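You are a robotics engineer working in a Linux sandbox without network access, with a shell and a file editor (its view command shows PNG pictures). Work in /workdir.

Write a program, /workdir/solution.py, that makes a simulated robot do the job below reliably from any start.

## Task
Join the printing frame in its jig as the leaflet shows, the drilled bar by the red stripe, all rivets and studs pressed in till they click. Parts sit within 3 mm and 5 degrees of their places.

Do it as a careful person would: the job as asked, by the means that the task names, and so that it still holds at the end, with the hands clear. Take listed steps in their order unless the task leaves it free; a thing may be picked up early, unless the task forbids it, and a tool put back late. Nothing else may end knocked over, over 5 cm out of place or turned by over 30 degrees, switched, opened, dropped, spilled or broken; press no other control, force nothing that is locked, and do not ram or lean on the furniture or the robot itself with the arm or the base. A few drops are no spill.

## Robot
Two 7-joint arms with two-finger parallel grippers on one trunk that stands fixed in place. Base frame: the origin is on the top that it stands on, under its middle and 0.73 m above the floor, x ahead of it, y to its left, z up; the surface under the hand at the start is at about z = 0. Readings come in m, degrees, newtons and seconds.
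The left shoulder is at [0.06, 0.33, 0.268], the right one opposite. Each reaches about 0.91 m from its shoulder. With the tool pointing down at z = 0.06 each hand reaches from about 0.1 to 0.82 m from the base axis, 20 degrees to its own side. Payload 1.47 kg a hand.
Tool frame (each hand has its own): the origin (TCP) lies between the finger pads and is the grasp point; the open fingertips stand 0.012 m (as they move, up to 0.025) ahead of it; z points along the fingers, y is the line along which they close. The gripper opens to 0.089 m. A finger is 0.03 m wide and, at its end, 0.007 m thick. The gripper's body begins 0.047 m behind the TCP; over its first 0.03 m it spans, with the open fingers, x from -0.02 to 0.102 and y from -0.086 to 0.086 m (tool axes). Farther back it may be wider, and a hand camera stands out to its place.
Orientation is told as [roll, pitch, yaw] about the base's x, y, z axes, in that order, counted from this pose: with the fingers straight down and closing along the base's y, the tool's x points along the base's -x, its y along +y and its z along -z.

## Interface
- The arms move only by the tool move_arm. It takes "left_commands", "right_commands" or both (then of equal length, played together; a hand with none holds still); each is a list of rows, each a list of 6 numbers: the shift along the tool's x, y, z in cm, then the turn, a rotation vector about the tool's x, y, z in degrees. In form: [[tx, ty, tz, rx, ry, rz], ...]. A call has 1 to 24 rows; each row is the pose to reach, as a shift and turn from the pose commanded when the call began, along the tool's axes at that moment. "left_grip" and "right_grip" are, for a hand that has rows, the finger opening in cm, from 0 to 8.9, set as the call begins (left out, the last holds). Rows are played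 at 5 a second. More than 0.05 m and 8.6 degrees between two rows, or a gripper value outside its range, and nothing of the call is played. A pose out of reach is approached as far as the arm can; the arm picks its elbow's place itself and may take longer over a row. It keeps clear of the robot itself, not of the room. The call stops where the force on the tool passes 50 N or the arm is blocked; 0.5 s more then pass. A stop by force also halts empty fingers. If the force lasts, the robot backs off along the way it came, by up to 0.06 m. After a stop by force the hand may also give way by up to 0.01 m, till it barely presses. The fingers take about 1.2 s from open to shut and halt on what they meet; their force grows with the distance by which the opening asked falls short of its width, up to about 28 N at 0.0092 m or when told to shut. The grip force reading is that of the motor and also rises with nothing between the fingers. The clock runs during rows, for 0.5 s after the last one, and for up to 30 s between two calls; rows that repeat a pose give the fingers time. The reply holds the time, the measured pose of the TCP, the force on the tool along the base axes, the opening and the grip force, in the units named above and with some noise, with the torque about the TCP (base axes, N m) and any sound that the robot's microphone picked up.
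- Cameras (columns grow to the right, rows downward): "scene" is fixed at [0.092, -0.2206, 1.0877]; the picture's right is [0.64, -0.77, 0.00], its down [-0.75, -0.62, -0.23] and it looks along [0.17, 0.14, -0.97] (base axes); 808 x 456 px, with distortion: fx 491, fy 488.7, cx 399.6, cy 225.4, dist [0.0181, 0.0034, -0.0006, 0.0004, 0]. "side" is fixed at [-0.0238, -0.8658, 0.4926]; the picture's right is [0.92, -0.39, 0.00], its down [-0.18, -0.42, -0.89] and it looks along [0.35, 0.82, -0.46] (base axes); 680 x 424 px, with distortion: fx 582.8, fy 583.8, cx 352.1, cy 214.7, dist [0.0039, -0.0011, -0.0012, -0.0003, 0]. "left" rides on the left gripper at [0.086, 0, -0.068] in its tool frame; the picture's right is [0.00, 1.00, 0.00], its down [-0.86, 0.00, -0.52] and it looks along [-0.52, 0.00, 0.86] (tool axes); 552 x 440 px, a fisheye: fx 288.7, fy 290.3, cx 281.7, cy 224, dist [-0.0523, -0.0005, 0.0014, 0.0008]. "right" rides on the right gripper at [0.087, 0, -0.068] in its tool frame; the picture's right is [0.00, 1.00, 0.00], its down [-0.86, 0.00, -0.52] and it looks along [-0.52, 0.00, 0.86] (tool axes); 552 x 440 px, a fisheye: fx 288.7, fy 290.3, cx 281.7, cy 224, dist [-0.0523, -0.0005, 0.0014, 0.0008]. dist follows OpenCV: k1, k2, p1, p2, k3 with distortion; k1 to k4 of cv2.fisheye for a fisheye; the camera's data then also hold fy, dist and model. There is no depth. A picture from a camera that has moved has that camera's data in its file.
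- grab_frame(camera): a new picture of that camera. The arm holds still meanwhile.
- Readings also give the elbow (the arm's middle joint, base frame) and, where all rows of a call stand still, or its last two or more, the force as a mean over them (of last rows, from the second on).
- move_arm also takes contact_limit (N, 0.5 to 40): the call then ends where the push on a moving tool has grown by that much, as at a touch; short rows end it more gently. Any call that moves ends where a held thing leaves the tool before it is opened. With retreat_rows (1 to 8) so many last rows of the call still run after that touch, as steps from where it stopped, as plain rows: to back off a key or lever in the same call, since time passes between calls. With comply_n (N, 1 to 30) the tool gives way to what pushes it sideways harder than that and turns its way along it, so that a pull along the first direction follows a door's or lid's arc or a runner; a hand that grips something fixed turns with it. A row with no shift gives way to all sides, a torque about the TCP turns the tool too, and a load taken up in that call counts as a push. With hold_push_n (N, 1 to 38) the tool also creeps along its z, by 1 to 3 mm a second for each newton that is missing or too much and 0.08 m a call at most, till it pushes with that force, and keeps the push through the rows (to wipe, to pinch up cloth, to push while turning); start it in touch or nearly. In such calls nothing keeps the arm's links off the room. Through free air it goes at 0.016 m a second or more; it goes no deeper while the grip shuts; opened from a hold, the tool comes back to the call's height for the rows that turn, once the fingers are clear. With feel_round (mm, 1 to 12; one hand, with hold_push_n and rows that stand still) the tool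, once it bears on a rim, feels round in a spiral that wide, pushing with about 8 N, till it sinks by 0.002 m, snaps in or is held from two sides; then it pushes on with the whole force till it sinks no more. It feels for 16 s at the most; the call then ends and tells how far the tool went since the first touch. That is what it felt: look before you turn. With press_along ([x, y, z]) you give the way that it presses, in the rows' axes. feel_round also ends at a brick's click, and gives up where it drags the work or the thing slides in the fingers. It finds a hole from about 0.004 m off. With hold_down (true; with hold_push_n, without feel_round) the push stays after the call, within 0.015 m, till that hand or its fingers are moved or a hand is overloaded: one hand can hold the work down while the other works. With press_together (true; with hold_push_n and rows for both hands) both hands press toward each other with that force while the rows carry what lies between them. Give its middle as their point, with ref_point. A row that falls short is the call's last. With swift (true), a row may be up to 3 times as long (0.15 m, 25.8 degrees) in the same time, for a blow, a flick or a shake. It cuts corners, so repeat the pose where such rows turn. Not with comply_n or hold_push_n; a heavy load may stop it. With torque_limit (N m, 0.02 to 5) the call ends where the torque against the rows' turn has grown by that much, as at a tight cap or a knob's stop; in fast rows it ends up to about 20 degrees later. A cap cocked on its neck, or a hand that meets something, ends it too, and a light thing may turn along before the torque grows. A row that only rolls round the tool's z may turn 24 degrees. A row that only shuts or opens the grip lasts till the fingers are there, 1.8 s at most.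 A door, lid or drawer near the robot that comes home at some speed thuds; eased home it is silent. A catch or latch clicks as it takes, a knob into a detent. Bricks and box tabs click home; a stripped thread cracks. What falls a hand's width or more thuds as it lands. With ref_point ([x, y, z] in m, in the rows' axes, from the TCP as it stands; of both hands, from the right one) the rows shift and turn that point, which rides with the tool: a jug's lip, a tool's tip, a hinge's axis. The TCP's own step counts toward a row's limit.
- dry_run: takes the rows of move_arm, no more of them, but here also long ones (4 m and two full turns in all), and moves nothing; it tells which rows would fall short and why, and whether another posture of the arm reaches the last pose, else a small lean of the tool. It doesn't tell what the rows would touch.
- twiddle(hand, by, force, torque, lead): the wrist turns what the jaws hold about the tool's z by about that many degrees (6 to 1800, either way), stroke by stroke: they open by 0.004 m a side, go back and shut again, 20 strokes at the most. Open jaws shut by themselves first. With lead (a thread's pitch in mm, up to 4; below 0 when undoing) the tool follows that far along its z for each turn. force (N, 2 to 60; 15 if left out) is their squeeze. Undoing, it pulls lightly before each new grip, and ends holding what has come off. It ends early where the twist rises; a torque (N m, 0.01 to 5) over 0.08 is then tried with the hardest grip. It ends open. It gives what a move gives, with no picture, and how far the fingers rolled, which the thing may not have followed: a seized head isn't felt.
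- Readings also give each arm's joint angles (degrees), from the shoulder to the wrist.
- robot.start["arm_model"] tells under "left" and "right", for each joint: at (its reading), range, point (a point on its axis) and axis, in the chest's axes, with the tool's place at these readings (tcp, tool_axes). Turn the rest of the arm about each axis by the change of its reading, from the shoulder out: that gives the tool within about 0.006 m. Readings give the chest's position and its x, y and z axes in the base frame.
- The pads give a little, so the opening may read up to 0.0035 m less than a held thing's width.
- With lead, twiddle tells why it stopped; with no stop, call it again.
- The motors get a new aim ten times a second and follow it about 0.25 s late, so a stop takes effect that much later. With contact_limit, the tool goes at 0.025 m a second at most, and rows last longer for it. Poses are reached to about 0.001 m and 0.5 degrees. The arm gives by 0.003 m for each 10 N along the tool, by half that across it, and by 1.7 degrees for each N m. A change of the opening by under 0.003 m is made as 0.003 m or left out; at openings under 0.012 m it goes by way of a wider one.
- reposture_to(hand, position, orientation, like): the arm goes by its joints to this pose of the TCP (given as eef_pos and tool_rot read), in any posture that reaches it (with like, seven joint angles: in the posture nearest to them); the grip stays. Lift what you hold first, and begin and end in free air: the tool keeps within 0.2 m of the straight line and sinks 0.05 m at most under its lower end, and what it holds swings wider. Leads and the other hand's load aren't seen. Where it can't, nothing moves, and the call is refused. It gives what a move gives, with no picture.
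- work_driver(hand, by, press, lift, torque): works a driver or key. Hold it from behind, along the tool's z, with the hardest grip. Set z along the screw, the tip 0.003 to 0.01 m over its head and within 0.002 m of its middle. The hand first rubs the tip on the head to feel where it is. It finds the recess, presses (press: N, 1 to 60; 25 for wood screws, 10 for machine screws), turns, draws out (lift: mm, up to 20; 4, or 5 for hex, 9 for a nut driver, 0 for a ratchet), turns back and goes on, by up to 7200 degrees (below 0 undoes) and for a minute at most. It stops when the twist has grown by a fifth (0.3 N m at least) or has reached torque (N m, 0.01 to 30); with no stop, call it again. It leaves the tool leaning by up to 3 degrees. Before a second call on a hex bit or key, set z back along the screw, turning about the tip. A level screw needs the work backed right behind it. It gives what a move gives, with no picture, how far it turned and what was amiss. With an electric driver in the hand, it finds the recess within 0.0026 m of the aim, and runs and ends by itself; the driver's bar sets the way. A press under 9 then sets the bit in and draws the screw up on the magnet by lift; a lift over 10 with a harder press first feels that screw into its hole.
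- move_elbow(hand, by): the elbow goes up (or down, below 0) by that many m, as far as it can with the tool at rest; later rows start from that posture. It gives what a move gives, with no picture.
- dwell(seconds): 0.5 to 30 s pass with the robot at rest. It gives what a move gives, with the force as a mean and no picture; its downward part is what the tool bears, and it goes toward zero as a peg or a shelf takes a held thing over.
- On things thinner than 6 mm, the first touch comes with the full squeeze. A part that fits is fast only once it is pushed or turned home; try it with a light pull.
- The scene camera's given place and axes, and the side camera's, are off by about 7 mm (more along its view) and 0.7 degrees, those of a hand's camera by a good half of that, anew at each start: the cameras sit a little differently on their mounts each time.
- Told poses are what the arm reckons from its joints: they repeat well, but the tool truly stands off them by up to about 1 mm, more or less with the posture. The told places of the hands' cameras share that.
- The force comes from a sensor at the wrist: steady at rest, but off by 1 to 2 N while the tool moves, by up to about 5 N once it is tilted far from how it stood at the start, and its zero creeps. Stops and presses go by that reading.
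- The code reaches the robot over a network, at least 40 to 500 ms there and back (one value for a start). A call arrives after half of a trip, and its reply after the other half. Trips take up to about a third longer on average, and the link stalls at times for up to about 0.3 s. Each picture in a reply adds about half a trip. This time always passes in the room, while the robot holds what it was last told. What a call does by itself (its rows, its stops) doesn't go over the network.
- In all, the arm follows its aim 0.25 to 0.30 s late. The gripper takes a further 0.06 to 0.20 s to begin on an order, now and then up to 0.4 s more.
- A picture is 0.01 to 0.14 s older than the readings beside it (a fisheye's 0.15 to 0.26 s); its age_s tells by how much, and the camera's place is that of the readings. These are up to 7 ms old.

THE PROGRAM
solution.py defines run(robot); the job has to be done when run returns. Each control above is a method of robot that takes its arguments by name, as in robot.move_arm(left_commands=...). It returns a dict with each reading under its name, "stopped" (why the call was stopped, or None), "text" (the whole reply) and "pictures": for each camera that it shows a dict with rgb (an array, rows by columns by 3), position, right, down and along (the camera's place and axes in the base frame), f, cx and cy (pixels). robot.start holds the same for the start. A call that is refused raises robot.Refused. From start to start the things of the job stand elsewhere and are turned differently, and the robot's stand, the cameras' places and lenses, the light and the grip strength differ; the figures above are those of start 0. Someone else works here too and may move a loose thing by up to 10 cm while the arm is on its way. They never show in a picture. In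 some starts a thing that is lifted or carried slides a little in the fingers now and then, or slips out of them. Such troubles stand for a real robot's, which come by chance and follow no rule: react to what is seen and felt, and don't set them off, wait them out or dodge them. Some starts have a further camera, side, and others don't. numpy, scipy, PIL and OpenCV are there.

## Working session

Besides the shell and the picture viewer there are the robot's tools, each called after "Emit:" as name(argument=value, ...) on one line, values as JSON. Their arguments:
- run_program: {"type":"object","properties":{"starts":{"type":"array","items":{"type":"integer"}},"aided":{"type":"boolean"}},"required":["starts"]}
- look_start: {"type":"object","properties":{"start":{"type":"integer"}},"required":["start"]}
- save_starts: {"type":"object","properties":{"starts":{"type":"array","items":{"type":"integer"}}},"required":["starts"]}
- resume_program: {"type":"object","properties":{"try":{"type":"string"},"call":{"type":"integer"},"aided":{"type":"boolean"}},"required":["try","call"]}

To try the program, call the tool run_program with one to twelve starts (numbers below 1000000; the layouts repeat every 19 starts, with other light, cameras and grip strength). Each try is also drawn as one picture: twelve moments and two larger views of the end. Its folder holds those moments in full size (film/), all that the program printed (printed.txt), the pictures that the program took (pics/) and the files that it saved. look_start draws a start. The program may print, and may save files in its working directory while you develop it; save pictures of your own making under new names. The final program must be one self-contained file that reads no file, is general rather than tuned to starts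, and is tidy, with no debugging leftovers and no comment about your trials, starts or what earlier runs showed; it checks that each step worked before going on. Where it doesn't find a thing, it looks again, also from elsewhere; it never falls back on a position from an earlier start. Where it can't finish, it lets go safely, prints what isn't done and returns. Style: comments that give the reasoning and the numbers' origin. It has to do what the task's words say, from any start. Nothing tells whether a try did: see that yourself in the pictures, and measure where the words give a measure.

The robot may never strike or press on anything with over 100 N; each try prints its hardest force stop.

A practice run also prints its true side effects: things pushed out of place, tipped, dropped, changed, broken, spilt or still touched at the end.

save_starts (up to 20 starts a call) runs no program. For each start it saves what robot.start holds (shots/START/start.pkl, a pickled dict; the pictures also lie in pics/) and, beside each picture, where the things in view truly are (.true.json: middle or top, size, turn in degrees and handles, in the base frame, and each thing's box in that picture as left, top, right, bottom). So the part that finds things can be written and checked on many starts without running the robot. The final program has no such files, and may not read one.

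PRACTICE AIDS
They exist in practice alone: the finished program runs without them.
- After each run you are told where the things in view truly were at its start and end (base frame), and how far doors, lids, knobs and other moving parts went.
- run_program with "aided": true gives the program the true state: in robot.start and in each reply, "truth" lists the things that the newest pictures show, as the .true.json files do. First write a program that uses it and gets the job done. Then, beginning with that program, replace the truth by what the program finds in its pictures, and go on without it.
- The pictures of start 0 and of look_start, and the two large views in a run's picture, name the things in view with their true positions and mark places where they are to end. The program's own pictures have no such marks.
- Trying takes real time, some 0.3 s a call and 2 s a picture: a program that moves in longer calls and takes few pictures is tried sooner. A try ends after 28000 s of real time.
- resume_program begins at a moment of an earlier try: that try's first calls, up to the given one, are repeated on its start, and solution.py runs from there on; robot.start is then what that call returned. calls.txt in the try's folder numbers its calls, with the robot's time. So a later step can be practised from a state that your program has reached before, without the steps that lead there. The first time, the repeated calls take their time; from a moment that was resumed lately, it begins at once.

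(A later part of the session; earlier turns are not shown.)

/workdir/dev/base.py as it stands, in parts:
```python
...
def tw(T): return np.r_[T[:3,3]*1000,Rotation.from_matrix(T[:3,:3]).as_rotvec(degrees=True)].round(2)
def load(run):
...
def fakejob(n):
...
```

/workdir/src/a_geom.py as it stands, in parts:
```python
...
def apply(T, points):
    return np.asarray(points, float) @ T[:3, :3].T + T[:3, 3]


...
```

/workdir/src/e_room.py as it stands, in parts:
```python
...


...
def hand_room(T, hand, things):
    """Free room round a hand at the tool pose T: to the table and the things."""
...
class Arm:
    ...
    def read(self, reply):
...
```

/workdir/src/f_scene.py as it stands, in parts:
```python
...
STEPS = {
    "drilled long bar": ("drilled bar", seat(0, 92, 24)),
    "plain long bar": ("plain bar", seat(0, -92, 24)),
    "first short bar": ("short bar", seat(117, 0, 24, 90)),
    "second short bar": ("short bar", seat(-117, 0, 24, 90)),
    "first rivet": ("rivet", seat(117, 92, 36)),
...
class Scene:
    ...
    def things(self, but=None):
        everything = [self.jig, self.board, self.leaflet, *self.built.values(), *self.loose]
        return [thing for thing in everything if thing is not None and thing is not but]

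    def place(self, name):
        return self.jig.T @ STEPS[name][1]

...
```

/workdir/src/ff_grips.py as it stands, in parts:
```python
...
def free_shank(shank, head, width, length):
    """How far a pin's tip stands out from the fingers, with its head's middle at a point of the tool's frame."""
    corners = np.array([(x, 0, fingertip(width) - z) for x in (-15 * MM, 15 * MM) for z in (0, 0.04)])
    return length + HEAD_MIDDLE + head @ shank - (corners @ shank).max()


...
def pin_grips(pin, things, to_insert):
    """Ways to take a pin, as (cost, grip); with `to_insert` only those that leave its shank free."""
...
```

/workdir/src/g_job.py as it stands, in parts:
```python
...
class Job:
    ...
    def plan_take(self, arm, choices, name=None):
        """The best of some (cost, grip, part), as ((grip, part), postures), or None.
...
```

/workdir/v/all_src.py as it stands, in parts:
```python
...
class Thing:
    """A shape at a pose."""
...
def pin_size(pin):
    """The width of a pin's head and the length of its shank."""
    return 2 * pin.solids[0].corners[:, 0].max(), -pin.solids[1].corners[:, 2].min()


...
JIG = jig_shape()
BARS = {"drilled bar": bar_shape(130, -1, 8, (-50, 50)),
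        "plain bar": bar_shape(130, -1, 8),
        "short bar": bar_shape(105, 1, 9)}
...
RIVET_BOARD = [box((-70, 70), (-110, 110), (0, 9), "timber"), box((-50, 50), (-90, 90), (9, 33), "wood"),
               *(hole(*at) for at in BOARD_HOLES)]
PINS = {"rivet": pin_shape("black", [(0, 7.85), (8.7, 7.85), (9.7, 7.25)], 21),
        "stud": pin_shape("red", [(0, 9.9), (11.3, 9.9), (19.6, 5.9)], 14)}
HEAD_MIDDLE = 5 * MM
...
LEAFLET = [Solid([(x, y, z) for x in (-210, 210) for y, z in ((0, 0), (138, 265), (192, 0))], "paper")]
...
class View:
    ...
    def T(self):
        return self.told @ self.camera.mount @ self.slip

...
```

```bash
            note('pressed', force, bool(clicked), np.round((arm.T[:3, 3] - T[:3, 3]) / MM, 1), arm.force)
            if clicked:
                break
        arm.move(shifted(arm.aim, 0.07 * Z))
        if not clicked and proud > 0.7 * MM:
            raise Trouble("the %s doesn't click in" % name)
        scene.built[name] = pin.at(scene.place(name))
EOF
cat > src/z_run.py <<'EOF'


def run(robot):
    job = Job(robot)
    try:
        job.work()
    finally:
        job.finish()
        print("Not done: " + ", ".join(job.undone()) if job.undone() else "The frame is joined.")
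EOF
python - <<'EOF'
def sub(path, old, new, count=1):
    s=open(path).read(); assert old in s, (path, old); open(path,'w').write(s.replace(old,new,count))
sub('src/a_geom.py','import collections\n','import collections\nimport contextlib\nimport functools\n')
E='src/e_room.py'
sub(E,'''    """A step that didn't work out; the job looks again and tries anew."""
''','''    """A step that didn't work out, and the places where a part may have got lost over it."""

    def __init__(self, what, *places):
        super().__init__(what)
        self.places = list(places)


@contextlib.contextmanager
def losing(place):
    """Trouble in here means that a part is lost somewhere near this place."""
    try:
        yield
    except Trouble as trouble:
        trouble.places.append(place)
        raise
''')
sub(E,'''def room_around(''','''def hand_shape(opening, empty_hand=functools.cache(Hand)):
    return empty_hand(round(float(opening), 4))


def room_around(''')
s=open(E).read()
s=s.replace('Hand(self.other.opening)','hand_shape(self.other.opening)')
open(E,'w').write(s)
sub(E,'''        self.load = None  # the held thing, at its pose in the tool's frame
''','''        self.load = None  # the held thing, at its pose in the tool's frame
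        self.tries = 0  # at putting it in
''')
sub(E,'''        reply = getattr(self.robot, control)(**arguments)
        self.read(reply)
        self.other.read(reply)
        return reply
''','''        before = self.T
        reply = getattr(self.robot, control)(**arguments)
        self.read(reply)
        self.other.read(reply)
        if self.load and self.opening < 4 * MM:
            load, self.load, self.aim = self.load, None, self.T
            raise Trouble("the %s has slipped out of the fingers" % load.kind, apply(self.T, load.position))
        return reply
''')
sub(E,"        before = self.T\n","")
sub(E,'''    def route(self''','''    def plan_reach(self, T, opening, things, lift, start=None):
        """Cost and postures for coming down by `lift` to a tool pose at this opening, or None."""
        hand = hand_shape(opening)
        if hand_room(T, hand, things) < 0.8 * MM:
            return None
        # Little room under the fingertips is normal; little room beside them is a risk.
        room = min(hand_room(shifted(T, height * Z), hand, things) for height in (5 * MM, 15 * MM, 30 * MM))
        choice = room > 0.8 * MM and self.choose([shifted(T, lift * Z), T], hand, things, start)
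        return (choice[0] + 3 * max(1 - room / (5 * MM), 0) ** 2, choice[1]) if choice else None

    def route(self''')
s=open(E).read()
a=s.index('    def travel_to'); b=s.index('    def line(')
s=s[:a]+'''    def parked(self):
        return self.side * self.T[1, 3] > 0.42 and self.T[2, 3] > 0.24

    def park(self):
        """Takes the hand up and out to its own side, out of the other's way."""
        hand, things = self.hand(), self.scene.things()
        poses = [looking_down((0.33, 0.44 * self.side, 0.26), yaw * self.side) for yaw in (60, 120, 180)]
        best = cheapest((0, T, lambda T=T: self.choose([T], hand, things)) for T in poses)
        if best:
            self.travel(best[1][0])

'''+s[b:]
a=s.index('    # -- looking')
s=s[:a]+'''    def ease(self, T, limit=8):
        """A straight move close to things, which should touch none of them."""
        if self.feel(T, 5 * MM, limit):
            raise Trouble("the %s hand met something" % self.name)

    def let_go(self, opening):
        """Opens the fingers, and returns what they held."""
        part, self.load = self.load.at(self.T @ self.load.T), None
        self.set_opening(opening)
        return part

    def back_off(self):
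        """Takes the hand straight up if it is down among the things."""
        low = apply(self.T, self.hand().points)[:, 2].min()
        if low < 0.06:
            self.feel(shifted(self.aim, (0.08 - low) * Z), 4 * MM, 30)

'''+s[a:]
open(E,'w').write(s)
F='src/f_scene.py'
sub(F,'''    def move_jig(self, T):
        change = T @ inv(self.jig.T)
        self.jig = self.jig.at(T)
        self.built = {name: part.at(change @ part.T) for name, part in self.built.items()}
''','''    def move_jig(self, jig):
        self.built = {name: part.at(jig.T @ inv(self.jig.T) @ part.T) for name, part in self.built.items()}
        self.jig = jig
''')
s=open(F).read()
a=s.index('    def replace(')
s=s[:a]+'''    def forget(self, kinds, spot, radius):
        self.loose = [part for part in self.loose
                      if part.kind not in kinds or np.abs(part.position - spot)[:2].max() > radius]
'''
s=s.replace('''    "second stud": ("stud", seat(-50, 92, 36))}
''','''    "second stud": ("stud", seat(-50, 92, 36))}
LONG_BARS = list(STEPS)[:2]
''')
open(F,'w').write(s)
sub('src/dd_find.py',"np.linalg.norm((T[:3, 3] - spot)[:2]) < radius","np.abs(T[:3, 3] - spot)[:2].max() < radius")
EOF
python - <<'EOF'
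s=open('/workdir/dev/rec.py').read()
a=s.index('def checkpoint'); b=s.index('_line=Arm.line')
s=s[:a]+'''class _P(_pk.Pickler):
    def persistent_id(s,o):
        if o is REC: return 'robot'
        if o is BACK_OF_TABLE: return 'back'
        for k,v in _SH.items():
            if o is v: return k
class _U(_pk.Unpickler):
    def find_class(s,m,n): return globals()[n] if n in globals() and not m.startswith(('numpy','collections','builtins')) else super().find_class(m,n)
    def persistent_load(s,k): return {'robot':REC,'back':BACK_OF_TABLE,**_SH}[k]
_SH={**BARS,**PINS,'jig':JIG,'board':RIVET_BOARD,'leaflet':LEAFLET}
def checkpoint(job,tag):
    pk=lambda t: None if t is None else (t.kind,t.T) if t is not BACK_OF_TABLE else 'back'
    sc=job.scene
    st=dict(jig=pk(sc.jig),board=pk(sc.board),leaflet=pk(sc.leaflet),loose=[pk(t) for t in sc.loose],built={k:pk(t) for k,t in sc.built.items()},
        arms={a.name:dict(mount=a.camera.mount,grey=a.camera.grey,aim=a.aim,load=pk(a.load),told_mount=a.told_mount,tries=a.tries) for a in job.arms},
        job=dict(done=job.done,attempts=job.attempts-collections.Counter([tag]),leads=job.leads,bearings={k:[] for k in job.bearings},in_doubt=job.in_doubt,closed_up=job.closed_up),n=REC.n)
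    _pk.dump(st,open('ck_%d.pkl'%REC.n,'wb')); note('=====',tag,job.attempts[tag],'t=%.0f'%REC.last['t'])
def restore(job,st):
    up=lambda t: None if t is None else BACK_OF_TABLE if t=='back' else Thing(t[0],_SH[t[0]],t[1])
    sc=job.scene; sc.jig,sc.board,sc.leaflet=up(st['jig']),up(st['board']),up(st['leaflet']); sc.loose=[up(t) for t in st['loose']]; sc.built={k:up(t) for k,t in st['built'].items()}
    for a in job.arms:
        d=st['arms'][a.name]; a.camera.mount,a.camera.grey,a.aim,a.load,a.told_mount,a.tries=d['mount'],d['grey'],d['aim'],up(d['load']),d['told_mount'],d.get('tries',0)
    vars(job).update(st.get('job',{})); REC.n=st.get('n',0)
_run=run
def run(robot):
    global REC
    REC=Recorder(robot,True)
    try: go(REC)
    finally: REC.save()
go=_run
'''+s[b:]
a=s.index('class _P('); b=s.index('_SH={')
s=s[:a]+s[b:]
open('/workdir/dev/rec.py','w').write(s)
EOF
cat > dev/mk.sh <<'EOF'
# usage: mk.sh [extra dev file] [checkpoint path]
cd /workdir; cat src/[a-z]*.py dev/rec.py > solution.py
if [ -n "$2" ]; then python - "$2" >> solution.py <<'PY'
import sys,base64
print("import base64\nCK=_pk.loads(base64.b64decode(%r))"%base64.b64encode(open(sys.argv[1],'rb').read()).decode())
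print("_init=Job.__init__\ndef _new(s,r): _init(s,r); restore(s,CK)\nJob.__init__=_new")
PY
fi
if [ -n "$1" ] && [ "$1" != "-" ]; then cat dev/$1.py >> solution.py; fi
python -m pyflakes solution.py 2>/dev/null | grep -v "imported but"; python -c "import ast;ast.parse(open('solution.py').read())"
EOF
sh dev/mk.sh; python -m pyflakes --version; wc -l solution.py
```

```text
2126 solution.py
python3.13: No module named pyflakes
```

```bash
cd /workdir; cat > dev/t15.py <<'EOF'
exec(open('/workdir/dev/base.py').read())
D=pickle.load(open('/workdir/v/pins.pkl','rb'))
for n,L in D.items():
    job=fakejob(n); sc=job.scene; arm=job.right
    for PT,BT,JT,LT,st in L:
        sc.jig=Thing('jig',JIG,JT); sc.board=Thing('board',RIVET_BOARD,BT); sc.leaflet=Thing('leaflet',LEAFLET,LT)
        for name in list(STEPS)[:4]: sc.built[name]=Thing(STEPS[name][0],BARS[STEPS[name][0]],sc.place(name))
        pin=Thing('rivet',PINS['rivet'],PT); sc.loose=[pin]+[Thing(k,PINS[k],T) for k,T in st]; oth=sc.things(but=pin)
        print('==',n,tw(PT)[:3],(-PT[:3,2]).round(2))
        for ins in (True,False):
            t0=time.time(); G=[(c,g,pin) for c,g in pin_grips(pin,oth,ins)]; t1=time.time()
            best=job.plan_take(arm,G,'second rivet' if ins else None)
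            if not best: print('  ',ins,len(G),'none'); continue
            (g,_),ch=best; c=[c for c,h,_ in G if h is g][0]
            print('  ',ins,len(G),'cost %.1f'%c,'head',(apply(g.load.T,HEAD_MIDDLE*Z)*1000).round(1),'shank',(-g.load.T[:3,2]).round(2),'tool',g.T[:3,2].round(2),'x',g.T[2,0].round(2),'open %.1f'%(g.opening*1000),'room %.1f'%(1000*hand_room(g.T,hand_shape(g.opening),oth)),'free %.1f'%(1000*free_shank(-g.load.T[:3,2],apply(g.load.T,HEAD_MIDDLE*Z),*pin_size(pin))),ch[1].round(),'%.1fs %.1fs'%(t1-t0,time.time()-t1))
EOF
python dev/t15.py | cut -c1-230
```

```text
== 12 [ 264.14 -223.91    7.22] [-0.9   0.38 -0.21]
   True 4 none
   False 36 cost 2.9 head [-9.   0.  19.8] shank [ 0.87 -0.    0.5 ] tool [-0.28  0.12 -0.95] x 0.31 open 21.7 room 1.5 free 2.6 [  17.  -10.    3.  165.   20.   39. -154.] 1.4s 0.2s
== 12 [ 261.93 -402.92    7.51] [-0.87 -0.44 -0.22]
   True 0 none
   False 16 cost 4.2 head [ 8.2 10.2 18. ] shank [-0.2  -0.95  0.22] tool [-0. -0. -1.] x 0.0 open 40.3 room 2.6 free 10.0 [  52.   37.  -92.  159. -117.  -42.  -21.] 2.2s 0.2s
== 12 [ 364.08 -229.75    7.46] [-0.51  0.83 -0.21]
   True 8 none
   False 50 cost 0.8 head [ 9.   0.  19.8] shank [-0.97 -0.    0.26] tool [-0.02  0.04 -1.  ] x -0.05 open 26.7 room 2.2 free 1.5 [ 10.  -2.   8. 159.   7.  23.  70.] 2.3s 0.1s
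== 12 [ 355.55 -386.37   16.46] [-0.76  0.61 -0.23]
   True 0 none
   False 2 cost 7.9 head [-4.5 -0.  22.1] shank [ 0.26 -0.    0.97] tool [-0.64  0.62 -0.46] x 0.83 open 21.7 room 1.1 free 18.1 [  0.  46. -30. 105.  30. 101. 154.] 4.2s 0.0s
== 15 [ 302.39 -303.06   13.75] [ 0.38  0.67 -0.63]
   True 8 cost 4.0 head [-12.    0.   19.8] shank [0.19 0.   0.98] tool [ 0.37  0.53 -0.76] x 0.59 open 26.7 room 1.6 free 15.7 [-41.  19. -14. 169. -99. -43. -38.] 1.3s 0.5s
   False 32 cost 2.6 head [-7.5  0.  20.6] shank [ 0.87 -0.    0.5 ] tool [-0.08 -0.14 -0.99] x -0.16 open 21.7 room 1.7 free 4.3 [ 12. -14.  -1. 168. -14.  32. -38.] 2.2s 0.2s
== 15 [ 352.6  -433.56   15.56] [ 0.85 -0.39 -0.35]
   True 0 none
   False 12 cost 3.8 head [ 13.  -10.4  16.2] shank [-0.1   0.98  0.17] tool [-0.18  0.06 -0.98] x 0.0 open 41.1 room 2.5 free 11.5 [ -9.   3. -13. 150.   0.  38. -93.] 3.0s 0.1s
== 15 [ 383.66 -298.03   15.82] [ 0.92  0.34 -0.2 ]
   True 0 none
   False 36 cost 3.7 head [ 9.4 10.4 18.2] shank [ 0.1  -0.98  0.2 ] tool [ 0.  0. -1.] x 0.0 open 40.9 room 2.8 free 13.9 [ 15.  -2.  -7. 158.  -1.  24.  72.] 3.4s 0.2s
== 15 [ 352.52 -433.31   16.09] [ 0.87 -0.39 -0.32]
   True 0 none
   False 12 cost 4.0 head [ 13.1 -10.6  20.2] shank [-0.1  1.   0. ] tool [-0.31  0.1  -0.95] x 0.0 open 41.5 room 2.0 free 12.7 [-14.   8.  -7. 142.  -0.  48. -93.] 2.8s 0.1s
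== 9 [ 284.53 -167.12   10.13] [-0.   -0.01  1.  ]
   True 0 none
   False 8 cost 5.4 head [-0.   0.  22.1] shank [ 0. -0. -1.] tool [ 0.    0.01 -1.  ] x -0.01 open 26.7 room 2.1 free -11.0 [ 27.  -9.  10. 168.   6.  21. 122.] 9.3s 0.0s
== 9 [ 302.23 -335.72    9.78] [-0.23  0.86  0.46]
   True 0 none
   False 26 cost 2.8 head [-10.5   0.   21.3] shank [ 0.97 -0.    0.26] tool [-0.17  0.65 -0.74] x 0.67 open 26.7 room 1.4 free 0.4 [ -40.    7.   12.  152.   34.   57. -160.] 1.8s 0.1s
== 9 [ 397.72 -369.31    7.72] [-0.1   0.97 -0.21]
   True 20 cost 1.6 head [-3.   0.  21.3] shank [-0.91 -0.    0.41] tool [-0.02  0.2  -0.98] x -0.2 open 26.7 room 1.6 free 13.5 [ -1.   4. -11. 151.  23.  31.  51.] 0.3s 0.4s
   False 76 cost 0.2 head [-0.   0.  19.8] shank [ 0.97 -0.    0.26] tool [-0.    0.05 -1.  ] x 0.05 open 26.7 room 3.0 free 10.2 [ -19.    2.   11.  155.    6.   24. -110.] 1.2s 0.0s
== 17 [ 258.97 -411.07    9.86] [0.09 0.92 0.38]
   True 0 none
   False 30 cost 2.0 head [-9.  -0.  21.3] shank [ 0.97 -0.    0.26] tool [ 0.06  0.6  -0.8 ] x 0.6 open 26.7 room 1.5 free 1.8 [ -45.   -1.   -3.  160.   34.   53. -160.] 2.8s 0.1s
== 17 [ 273.93 -213.14    7.79] [-0.33  0.92 -0.21]
   True 20 cost 1.6 head [-3.  -0.  21.3] shank [-0.91 -0.    0.41] tool [-0.07  0.19 -0.98] x -0.2 open 26.7 room 1.6 free 13.5 [  2. -17.  23. 172.  41.  28.  57.] 0.5s 0.7s
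   False 76 cost 0.4 head [ 4.5 -0.  20.6] shank [1. 0. 0.] tool [ 0.07 -0.2  -0.98] x -0.21 open 26.7 room 2.4 free 15.5 [ 29. -15.   5. 171. -23.  28. -56.] 2.0s 0.1s
== 17 [ 357.49 -440.14   16.91] [-0.73  0.66 -0.19]
   True 0 none
   False 16 cost 3.5 head [ -6.8 -10.2  17.5] shank [-0.2   0.96  0.19] tool [-0.  0. -1.] x 0.0 open 40.5 room 2.5 free 13.1 [-19.  -5.  -3. 161.  -1.  24.  99.] 3.3s 0.1s
```

```bash
cd /workdir && wc -l src/*.py dev/*.py && cat src/a_geom.py src/b_shapes.py src/bb_parts.py src/c_kin.py
```

```text
    80 src/a_geom.py
    74 src/b_shapes.py
    86 src/bb_parts.py
   125 src/c_kin.py
   324 src/d_vision.py
   264 src/dd_find.py
   390 src/e_room.py
    57 src/f_scene.py
   119 src/ff_grips.py
   539 src/g_job.py
     9 src/z_run.py
    91 dev/base.py
    31 dev/cam.py
    32 dev/e1.py
    37 dev/e2.py
    51 dev/e3.py
    31 dev/e4.py
    13 dev/e5.py
    23 dev/kin.py
    59 dev/rec.py
    12 dev/shp.py
    13 dev/t1.py
    12 dev/t10.py
    24 dev/t11.py
    13 dev/t12.py
     9 dev/t13.py
    20 dev/t14.py
    15 dev/t15.py
    30 dev/t2.py
    11 dev/t3.py
    13 dev/t4.py
    23 dev/t5.py
    38 dev/t6.py
    14 dev/t7.py
    18 dev/t8.py
    11 dev/t9.py
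    38 dev/xlib.py
  2749 total
import collections
import contextlib
import functools
import itertools
import re

import cv2
import numpy as np
from scipy.spatial import ConvexHull
from scipy.spatial.transform import Rotation

MM = 0.001
X, Y, Z = np.eye(3)
DOWN = np.diag([-1.0, 1.0, -1.0])  # tool axes at roll = pitch = yaw = 0


# ---------------------------------------------------------------------------
# Poses: 4 x 4 matrices in the base frame, in metres and degrees
# ---------------------------------------------------------------------------

def unit(v):
    return v / np.linalg.norm(v, axis=-1, keepdims=True)


def rot(axis, degrees):
    return Rotation.from_rotvec(unit(np.asarray(axis, float)) * np.radians(degrees)).as_matrix()


def pose(position=(0, 0, 0), axes=np.eye(3)):
    T = np.eye(4)
    T[:3, :3], T[:3, 3] = axes, position
    return T


def inv(T):
    return pose(-T[:3, :3].T @ T[:3, 3], T[:3, :3].T)


def apply(T, points):
    return np.asarray(points, float) @ T[:3, :3].T + T[:3, 3]


def nudge(twist):
    """The pose for a shift (m) and a rotation vector (rad)."""
    return pose(twist[:3], Rotation.from_rotvec(twist[3:]).as_matrix())


def shifted(T, by):
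    return pose(T[:3, 3] + by, T[:3, :3])


def between(A, B, share):
    turn = Rotation.from_matrix(A[:3, :3].T @ B[:3, :3]).as_rotvec()
    return pose(A[:3, 3] + share * (B[:3, 3] - A[:3, 3]),
                A[:3, :3] @ Rotation.from_rotvec(share * turn).as_matrix())


def apart(A, B):
    """Distance and angle between two poses."""
    return (np.linalg.norm(A[:3, 3] - B[:3, 3]),
            np.degrees(Rotation.from_matrix(A[:3, :3].T @ B[:3, :3]).magnitude()))


def angle(a, b):
    return np.degrees(np.arccos(np.clip(unit(a) @ unit(b), -1, 1)))


def axes_from(z, y):
    """Right-handed axes with this z, and with y as near to the given one as may be."""
    z = unit(np.asarray(z, float))
    x = unit(np.cross(y, z))
    return np.column_stack([x, np.cross(z, x), z])


def upright(x, y, z, yaw):
    return pose((x, y, z), rot(Z, yaw))


def looking_down(position, yaw, pitch=0.0):
    return pose(position, rot(Z, yaw) @ rot(Y, pitch) @ DOWN)


# ---------------------------------------------------------------------------
# Shapes: every thing is a few convex solids
# ---------------------------------------------------------------------------

class Solid:
    """A convex body of one material. A marking (hole, stripe) takes up no room."""

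    def __init__(self, corners_mm, material, marking=False):
        self.corners, self.material, self.marking = np.array(corners_mm, float) * MM, material, marking
        hull = ConvexHull(self.corners)
        _, first, face = np.unique(np.round(hull.equations, 6) + 0.0, axis=0,
                                   return_index=True, return_inverse=True)
        self.planes, face = hull.equations[first], face.ravel()
        # An edge: its two corners and the two faces that meet in it.
        self.edges = np.array([(*np.delete(triangle, k), face[i], face[other])
                               for i, triangle in enumerate(hull.simplices)
                               for k, other in enumerate(hull.neighbors[i]) if face[i] < face[other]])
        self.middle = self.corners.mean(0)
        self.radius = np.linalg.norm(self.corners - self.middle, axis=1).max()

    def entry(self, origin, rays):
        """How far each ray runs till it enters the solid; infinite where it misses."""
        result = np.full(len(rays), np.inf)
        offset = self.middle - origin
        near = offset @ offset - (rays @ offset) ** 2 < self.radius ** 2
        if near.any():
            slope = rays[near] @ self.planes[:, :3].T
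            t = -(self.planes[:, :3] @ origin + self.planes[:, 3]) / np.where(slope == 0, 1e-12, slope)
            enter, leave = np.where(slope < 0, t, 0).max(1), np.where(slope >= 0, t, np.inf).min(1)
            result[near] = np.where(enter < leave, enter, np.inf)
        return result

    def gap(self, points):
        """Distance from the solid, negative inside; beside its edges somewhat too small."""
        return (points @ self.planes[:, :3].T + self.planes[:, 3]).max(-1)


def box(xs, ys, zs, material, marking=False):
    return Solid(list(itertools.product(xs, ys, zs)), material, marking)


def turned(profile, material, at=(0, 0), marking=False):
    """A body of revolution about z from (z, radius) pairs."""
    around = np.radians(np.arange(0, 360, 15))
    return Solid([(at[0] + r * np.cos(a), at[1] + r * np.sin(a), z) for z, r in profile for a in around],
                 material, marking)


class Thing:
    """A shape at a pose."""

    def __init__(self, kind, solids, T):
        self.kind, self.solids, self.T = kind, solids, T

    @property
    def position(self):
        return self.T[:3, 3]

    def at(self, T):
        return Thing(self.kind, self.solids, T)

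    def corners(self):
        return apply(self.T, np.vstack([solid.corners for solid in self.solids if not solid.marking]))

    def gap(self, points):
        local = apply(inv(self.T), points)
        return np.min([solid.gap(local) for solid in self.solids if not solid.marking], axis=0)


def fingertip(opening):
    """How far the fingertips stand ahead of the TCP: they swing on links 55 mm long."""
    return np.sqrt(0.055 ** 2 - (opening / 2 - 0.009) ** 2) - 0.0299


def finger_shape(opening):
    """Pad, blade and rib of the fingers' ends, in the tool's frame, as the hand's camera shows them."""
    half, tip = opening / 2 / MM, fingertip(opening) / MM
    return [box((-wide, wide), (side * (half + inner), side * (half + outer)), (tip - 40, tip - short), "black")
            for wide, inner, outer, short in ((13.9, 0.1, 2, 2), (16.4, 2, 7, 3.2), (8.4, 7, 13.9, 12.3))
            for side in (-1, 1)]


def gripper_shape(opening, with_camera=True):
    """The gripper in the tool's frame, from the manual's figures and the pictures of it."""
    half, tip = opening / 2 / MM, fingertip(opening) / MM
    solids = [Solid([(x, y, -47) for x in (-20, 20) for y in (-50, 50)]
                    + [(x, y, -77) for x in (-22, 22) for y in (-56, 56)]
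                    + [(x, y, -150) for x in (-39, 39) for y in (-45, 45)], "gripper")]
    for side in (-1, 1):
        solids.append(box((-15, 15), (side * half, side * (half + 7)), (tip - 40, tip), "gripper"))
        solids.append(Solid([(x, side * (half + y), tip - z) for x in (-8, 8)
                             for y, z in ((7, 12), (14, 12), (7, 40), (14, 40))], "gripper"))
        solids.append(Solid([(x, side * (half + y), tip - z) for x in (-16, 16)
                             for y, z in ((0, 40), (17, 39), (34, 56), (36, 66))]
                            + [(x, side * y, -70) for x in (-16, 16) for y in (10, 60)], "gripper"))
    if with_camera:
        solids.append(box((68, 110), (-18, 18), (-98, -50), "gripper"))
        solids.append(Solid([(x, y, z) for y in (-8, 8)
                             for x, z in ((30, -150), (30, -125), (80, -80), (100, -95))], "gripper"))
    return solids


# Sizes in mm, measured in calibrated pictures and by touch.
# The jig: its x runs along the long bars, and the red stripe lies toward +y. Eight yellow stops
# with a lead-in stand 1.3 mm clear of the frame, which is 260 x 210 mm.
PLATE = 12


def jig_shape():
    solids = [box((-149.7, 149.7), (-124.8, 124.8), (0, PLATE), "plate"),
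              box((-70.2, 70.2), (111, 121.3), (PLATE, PLATE + 0.3), "red", True)]
    section = [(1.3, PLATE), (10.9, PLATE), (10.9, 30), (3.7, 30), (1.3, 26.3)]
    for i, j in itertools.product((-1, 1), repeat=2):
        solids.append(Solid([(i * x, j * (105 + y), z) for x in (93.5, 128.9) for y, z in section], "yellow"))
        solids.append(Solid([(i * (130 + x), j * y, z) for y in (68.6, 103.8) for x, z in section], "yellow"))
    return solids


def hole(x, y, z, radius=4):
    return turned([(z - 0.05, radius), (z + 0.05, radius)], "hole", (x, y), True)


def bar_shape(half, tongue_side, bore, drilled=()):
    """A bar as it lies in the frame: 26 mm wide, 24 mm high, with a half lap at each end."""
    solids = [box((26.6 - half, half - 26.6), (-13, 13), (-12, 12), "wood")]
    for end in (-1, 1):
        faces = (tongue_side * 0.1, tongue_side * 12)
        solids.append(box((end * (half - 26.6), end * half), (-13, 13), faces, "wood"))
        solids += [hole(end * (half - 13), 0, z, bore / 2) for z in faces]
    return solids + [hole(x, 0, z) for x in drilled for z in (-12, 12)]


def pin_shape(material, head, length):
    """A rivet or stud: its origin lies under the head, and its shank points along -z."""
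    return [turned(head, material), turned([(0, 3.8), (2.3 - length, 3.8), (-length, 2.45)], material)]


def pin_size(pin):
    """The width of a pin's head and the length of its shank."""
    return 2 * pin.solids[0].corners[:, 0].max(), -pin.solids[1].corners[:, 2].min()


def half_length(bar):
    return np.abs(bar.solids[1].corners[:, 0]).max()


JIG = jig_shape()
BARS = {"drilled bar": bar_shape(130, -1, 8, (-50, 50)),
        "plain bar": bar_shape(130, -1, 8),
        "short bar": bar_shape(105, 1, 9)}
BOARD_HOLES = [(x, y, 33) for x in (-30, 30) for y in (-65, 0, 65)]
RIVET_BOARD = [box((-70, 70), (-110, 110), (0, 9), "timber"), box((-50, 50), (-90, 90), (9, 33), "wood"),
               *(hole(*at) for at in BOARD_HOLES)]
PINS = {"rivet": pin_shape("black", [(0, 7.85), (8.7, 7.85), (9.7, 7.25)], 21),
        "stud": pin_shape("red", [(0, 9.9), (11.3, 9.9), (19.6, 5.9)], 14)}
HEAD_MIDDLE = 5 * MM
# The leaflet stands like an easel; its origin is the middle of its foot, and it leans toward +y.
LEAFLET = [Solid([(x, y, z) for x in (-210, 210) for y, z in ((0, 0), (138, 265), (192, 0))], "paper")]


# ---------------------------------------------------------------------------
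# The arms: kinematics and the room that they take up
# ---------------------------------------------------------------------------

# Links as robot.start["arm_model"] gives them with all joints at zero. The joints then turn
# about z, y, z, y, z, y, z; the left arm counts the turns about z the other way.
UPPER_ARM = np.array([0.0525, 0, 0.293])
FOREARM = np.array([-0.0775, 0, 0.3425])
WRIST_TO_TCP = np.array([-0.076, 0, 0.2468])
FLANGE_TO_TOOL = np.diag([-1.0, -1.0, 1.0])

# Balls that cover the right arm's links, as the fixed cameras show them: (joint whose frame
# carries the ball, x, y, z, radius). The left arm is its mirror image.
LINK_BALLS = np.array(
    [(1, 0, y, 0, 0.07) for y in (-0.05, 0.05)]
    + [(2, 0, 0, z, 0.065) for z in (0.1, 0.17, 0.24)]
    + [(3, 0, y, 0, 0.064) for y in (-0.07, -0.03, 0.02)]
    + [(3, -0.06, -0.04, 0.05, 0.065), (3, -0.0775, 0, 0.1, 0.06), (3, -0.0775, 0, 0.16, 0.055)]
    + [(4, 0, -0.045, -0.13, 0.04), (4, 0, -0.085, -0.07, 0.04), (4, 0, -0.085, 0, 0.045)]
    + [(4, 0, y, 0, 0.048) for y in (-0.04, 0.01)]
    + [(5, -0.076, 0, z, 0.048) for z in (-0.035, 0.01, 0.06)]
    + [(6, 0, 0, 0.11, 0.043)])


def turns(axis, radians):
    """A stack of rotations about y (axis 1) or z (axis 2)."""
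    i, j = (2, 0) if axis == 1 else (0, 1)
    R = np.zeros(np.shape(radians) + (3, 3))
    R[..., axis, axis] = 1
    R[..., i, i] = R[..., j, j] = np.cos(radians)
    R[..., j, i] = np.sin(radians)
    R[..., i, j] = -np.sin(radians)
    return R


class Linkage:
    """One arm's joints. Postures are rows of seven angles in degrees, as the robot reads them."""

    def __init__(self, start, hand):
        model = start["arm_model"][hand]
        self.shoulder = np.array(model["point"][0]) + start["chest position"]
        self.limits = np.array(model["range"])
        self.sign = np.array([-1, 1, -1, 1, -1, 1, -1]) if hand == "left" else np.ones(7)

    def frames(self, q):
        """Origin and axes of each joint's frame, for a stack of postures."""
        q = np.radians(np.atleast_2d(q) * self.sign)
        R, axes = np.eye(3), []
        for i in range(7):
            R = R @ turns(2 - i % 2, q[:, i])
            axes.append(R)
        shoulder = np.tile(self.shoulder, (len(q), 1))
        elbow = shoulder + axes[2] @ UPPER_ARM
        wrist = elbow + axes[3] @ FOREARM
        origins = [shoulder] * 3 + [elbow, wrist, wrist, wrist + axes[5][:, :, 0] * WRIST_TO_TCP[0]]
        return np.stack(origins, 1), np.stack(axes, 1)

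    def tools(self, q):
        origins, axes = self.frames(q)
        T = np.tile(np.eye(4), (len(origins), 1, 1))
        T[:, :3, 3] = origins[:, 5] + axes[:, 5] @ WRIST_TO_TCP
        T[:, :3, :3] = axes[:, 6] @ FLANGE_TO_TOOL
        return T

    def balls(self, q):
        origins, axes = self.frames(q)
        k = LINK_BALLS[:, 0].astype(int)
        mirrored = LINK_BALLS[:, 1:4] * [1, self.sign[0], 1]
        return origins[:, k] + np.einsum("nkij,kj->nki", axes[:, k], mirrored)

    def slack(self, q):
        """Degrees left to the nearest joint limit."""
        return np.minimum(q - self.limits[:, 0], self.limits[:, 1] - q).min(-1)

    def postures(self, T):
        """Postures that reach the tool pose T: the last joint is swept and the others follow."""
        q7 = np.radians(np.arange(-174, 175, 1.5))
        R6 = T[:3, :3] @ FLANGE_TO_TOOL @ turns(2, -q7)
        reach = T[:3, 3] - R6 @ WRIST_TO_TCP - self.shoulder
        a, b = np.linalg.norm(UPPER_ARM), np.linalg.norm(FOREARM)
        bend = ((reach ** 2).sum(1) - a * a - b * b) / (2 * a * b)
        q4 = np.arccos(np.clip(bend, -1, 1)) + np.radians(angle(UPPER_ARM, FOREARM))
        R4 = turns(1, q4)
        # The elbow swings round the line from shoulder to wrist till the axes of the fifth
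        # and the sixth joint are square to each other.
        line, local_line = unit(reach), unit(UPPER_ARM + R4 @ FOREARM)
        local_across = np.cross(Y, local_line)
        along, across = (R4[:, :, 2] * local_line).sum(1), (R4[:, :, 2] * local_across).sum(1)
        slant = (R6[:, :, 1] * line).sum(1)
        side = R6[:, :, 1] - slant[:, None] * line
        swing = -along * slant / (across * np.linalg.norm(side, axis=1) + 1e-12)
        possible = (np.abs(bend) < 0.97) & (np.abs(swing) <= 1)
        local = np.stack([local_line, local_across, np.cross(local_line, local_across)], 1)
        found = []
        for way in (1, -1):
            sine = way * np.sqrt(np.clip(1 - swing ** 2, 0, 1))
            n = swing[:, None] * unit(side) + sine[:, None] * np.cross(line, unit(side))
            R3 = np.stack([line, n, np.cross(line, n)], 2) @ local
            rest = np.swapaxes(R3 @ R4, 1, 2) @ R6
            q5, q6 = np.arctan2(-rest[:, 0, 1], rest[:, 1, 1]), np.arctan2(-rest[:, 2, 0], rest[:, 2, 2])
            for lean in (1, -1):
                q1 = np.arctan2(lean * R3[:, 1, 2], lean * R3[:, 0, 2])
                q2 = lean * np.arccos(np.clip(R3[:, 2, 2], -1, 1))
                q3 = np.arctan2(lean * R3[:, 2, 1], -lean * R3[:, 2, 0])
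                found.append(np.column_stack([q1, q2, q3, q4, q5, q6, q7])[possible])
        q = np.degrees(np.vstack(found)) * self.sign
        return q[self.slack(q) > 0]

    def follow(self, q, T):
        """The posture at T that the least joint motion leads to from q, as in a row of move_arm."""
        q = np.array(q, float)
        for _ in range(30):
            origins, axes = (part[0] for part in self.frames(q))
            tcp = origins[5] + axes[5] @ WRIST_TO_TCP
            turn = Rotation.from_matrix(T[:3, :3] @ (axes[6] @ FLANGE_TO_TOOL).T).as_rotvec()
            error = np.r_[T[:3, 3] - tcp, 0.3 * turn]
            if np.linalg.norm(error) < 0.1 * MM:
                return q
            spin = np.array([axes[i][:, 2 - i % 2] for i in range(7)])
            J = np.vstack([np.cross(spin, tcp - origins).T, 0.3 * spin.T])
            step = J.T @ np.linalg.solve(J @ J.T + 1e-4 * np.eye(6), error)
            q += np.degrees(step * min(1, 0.15 / np.abs(step).max())) * self.sign
        return None
```

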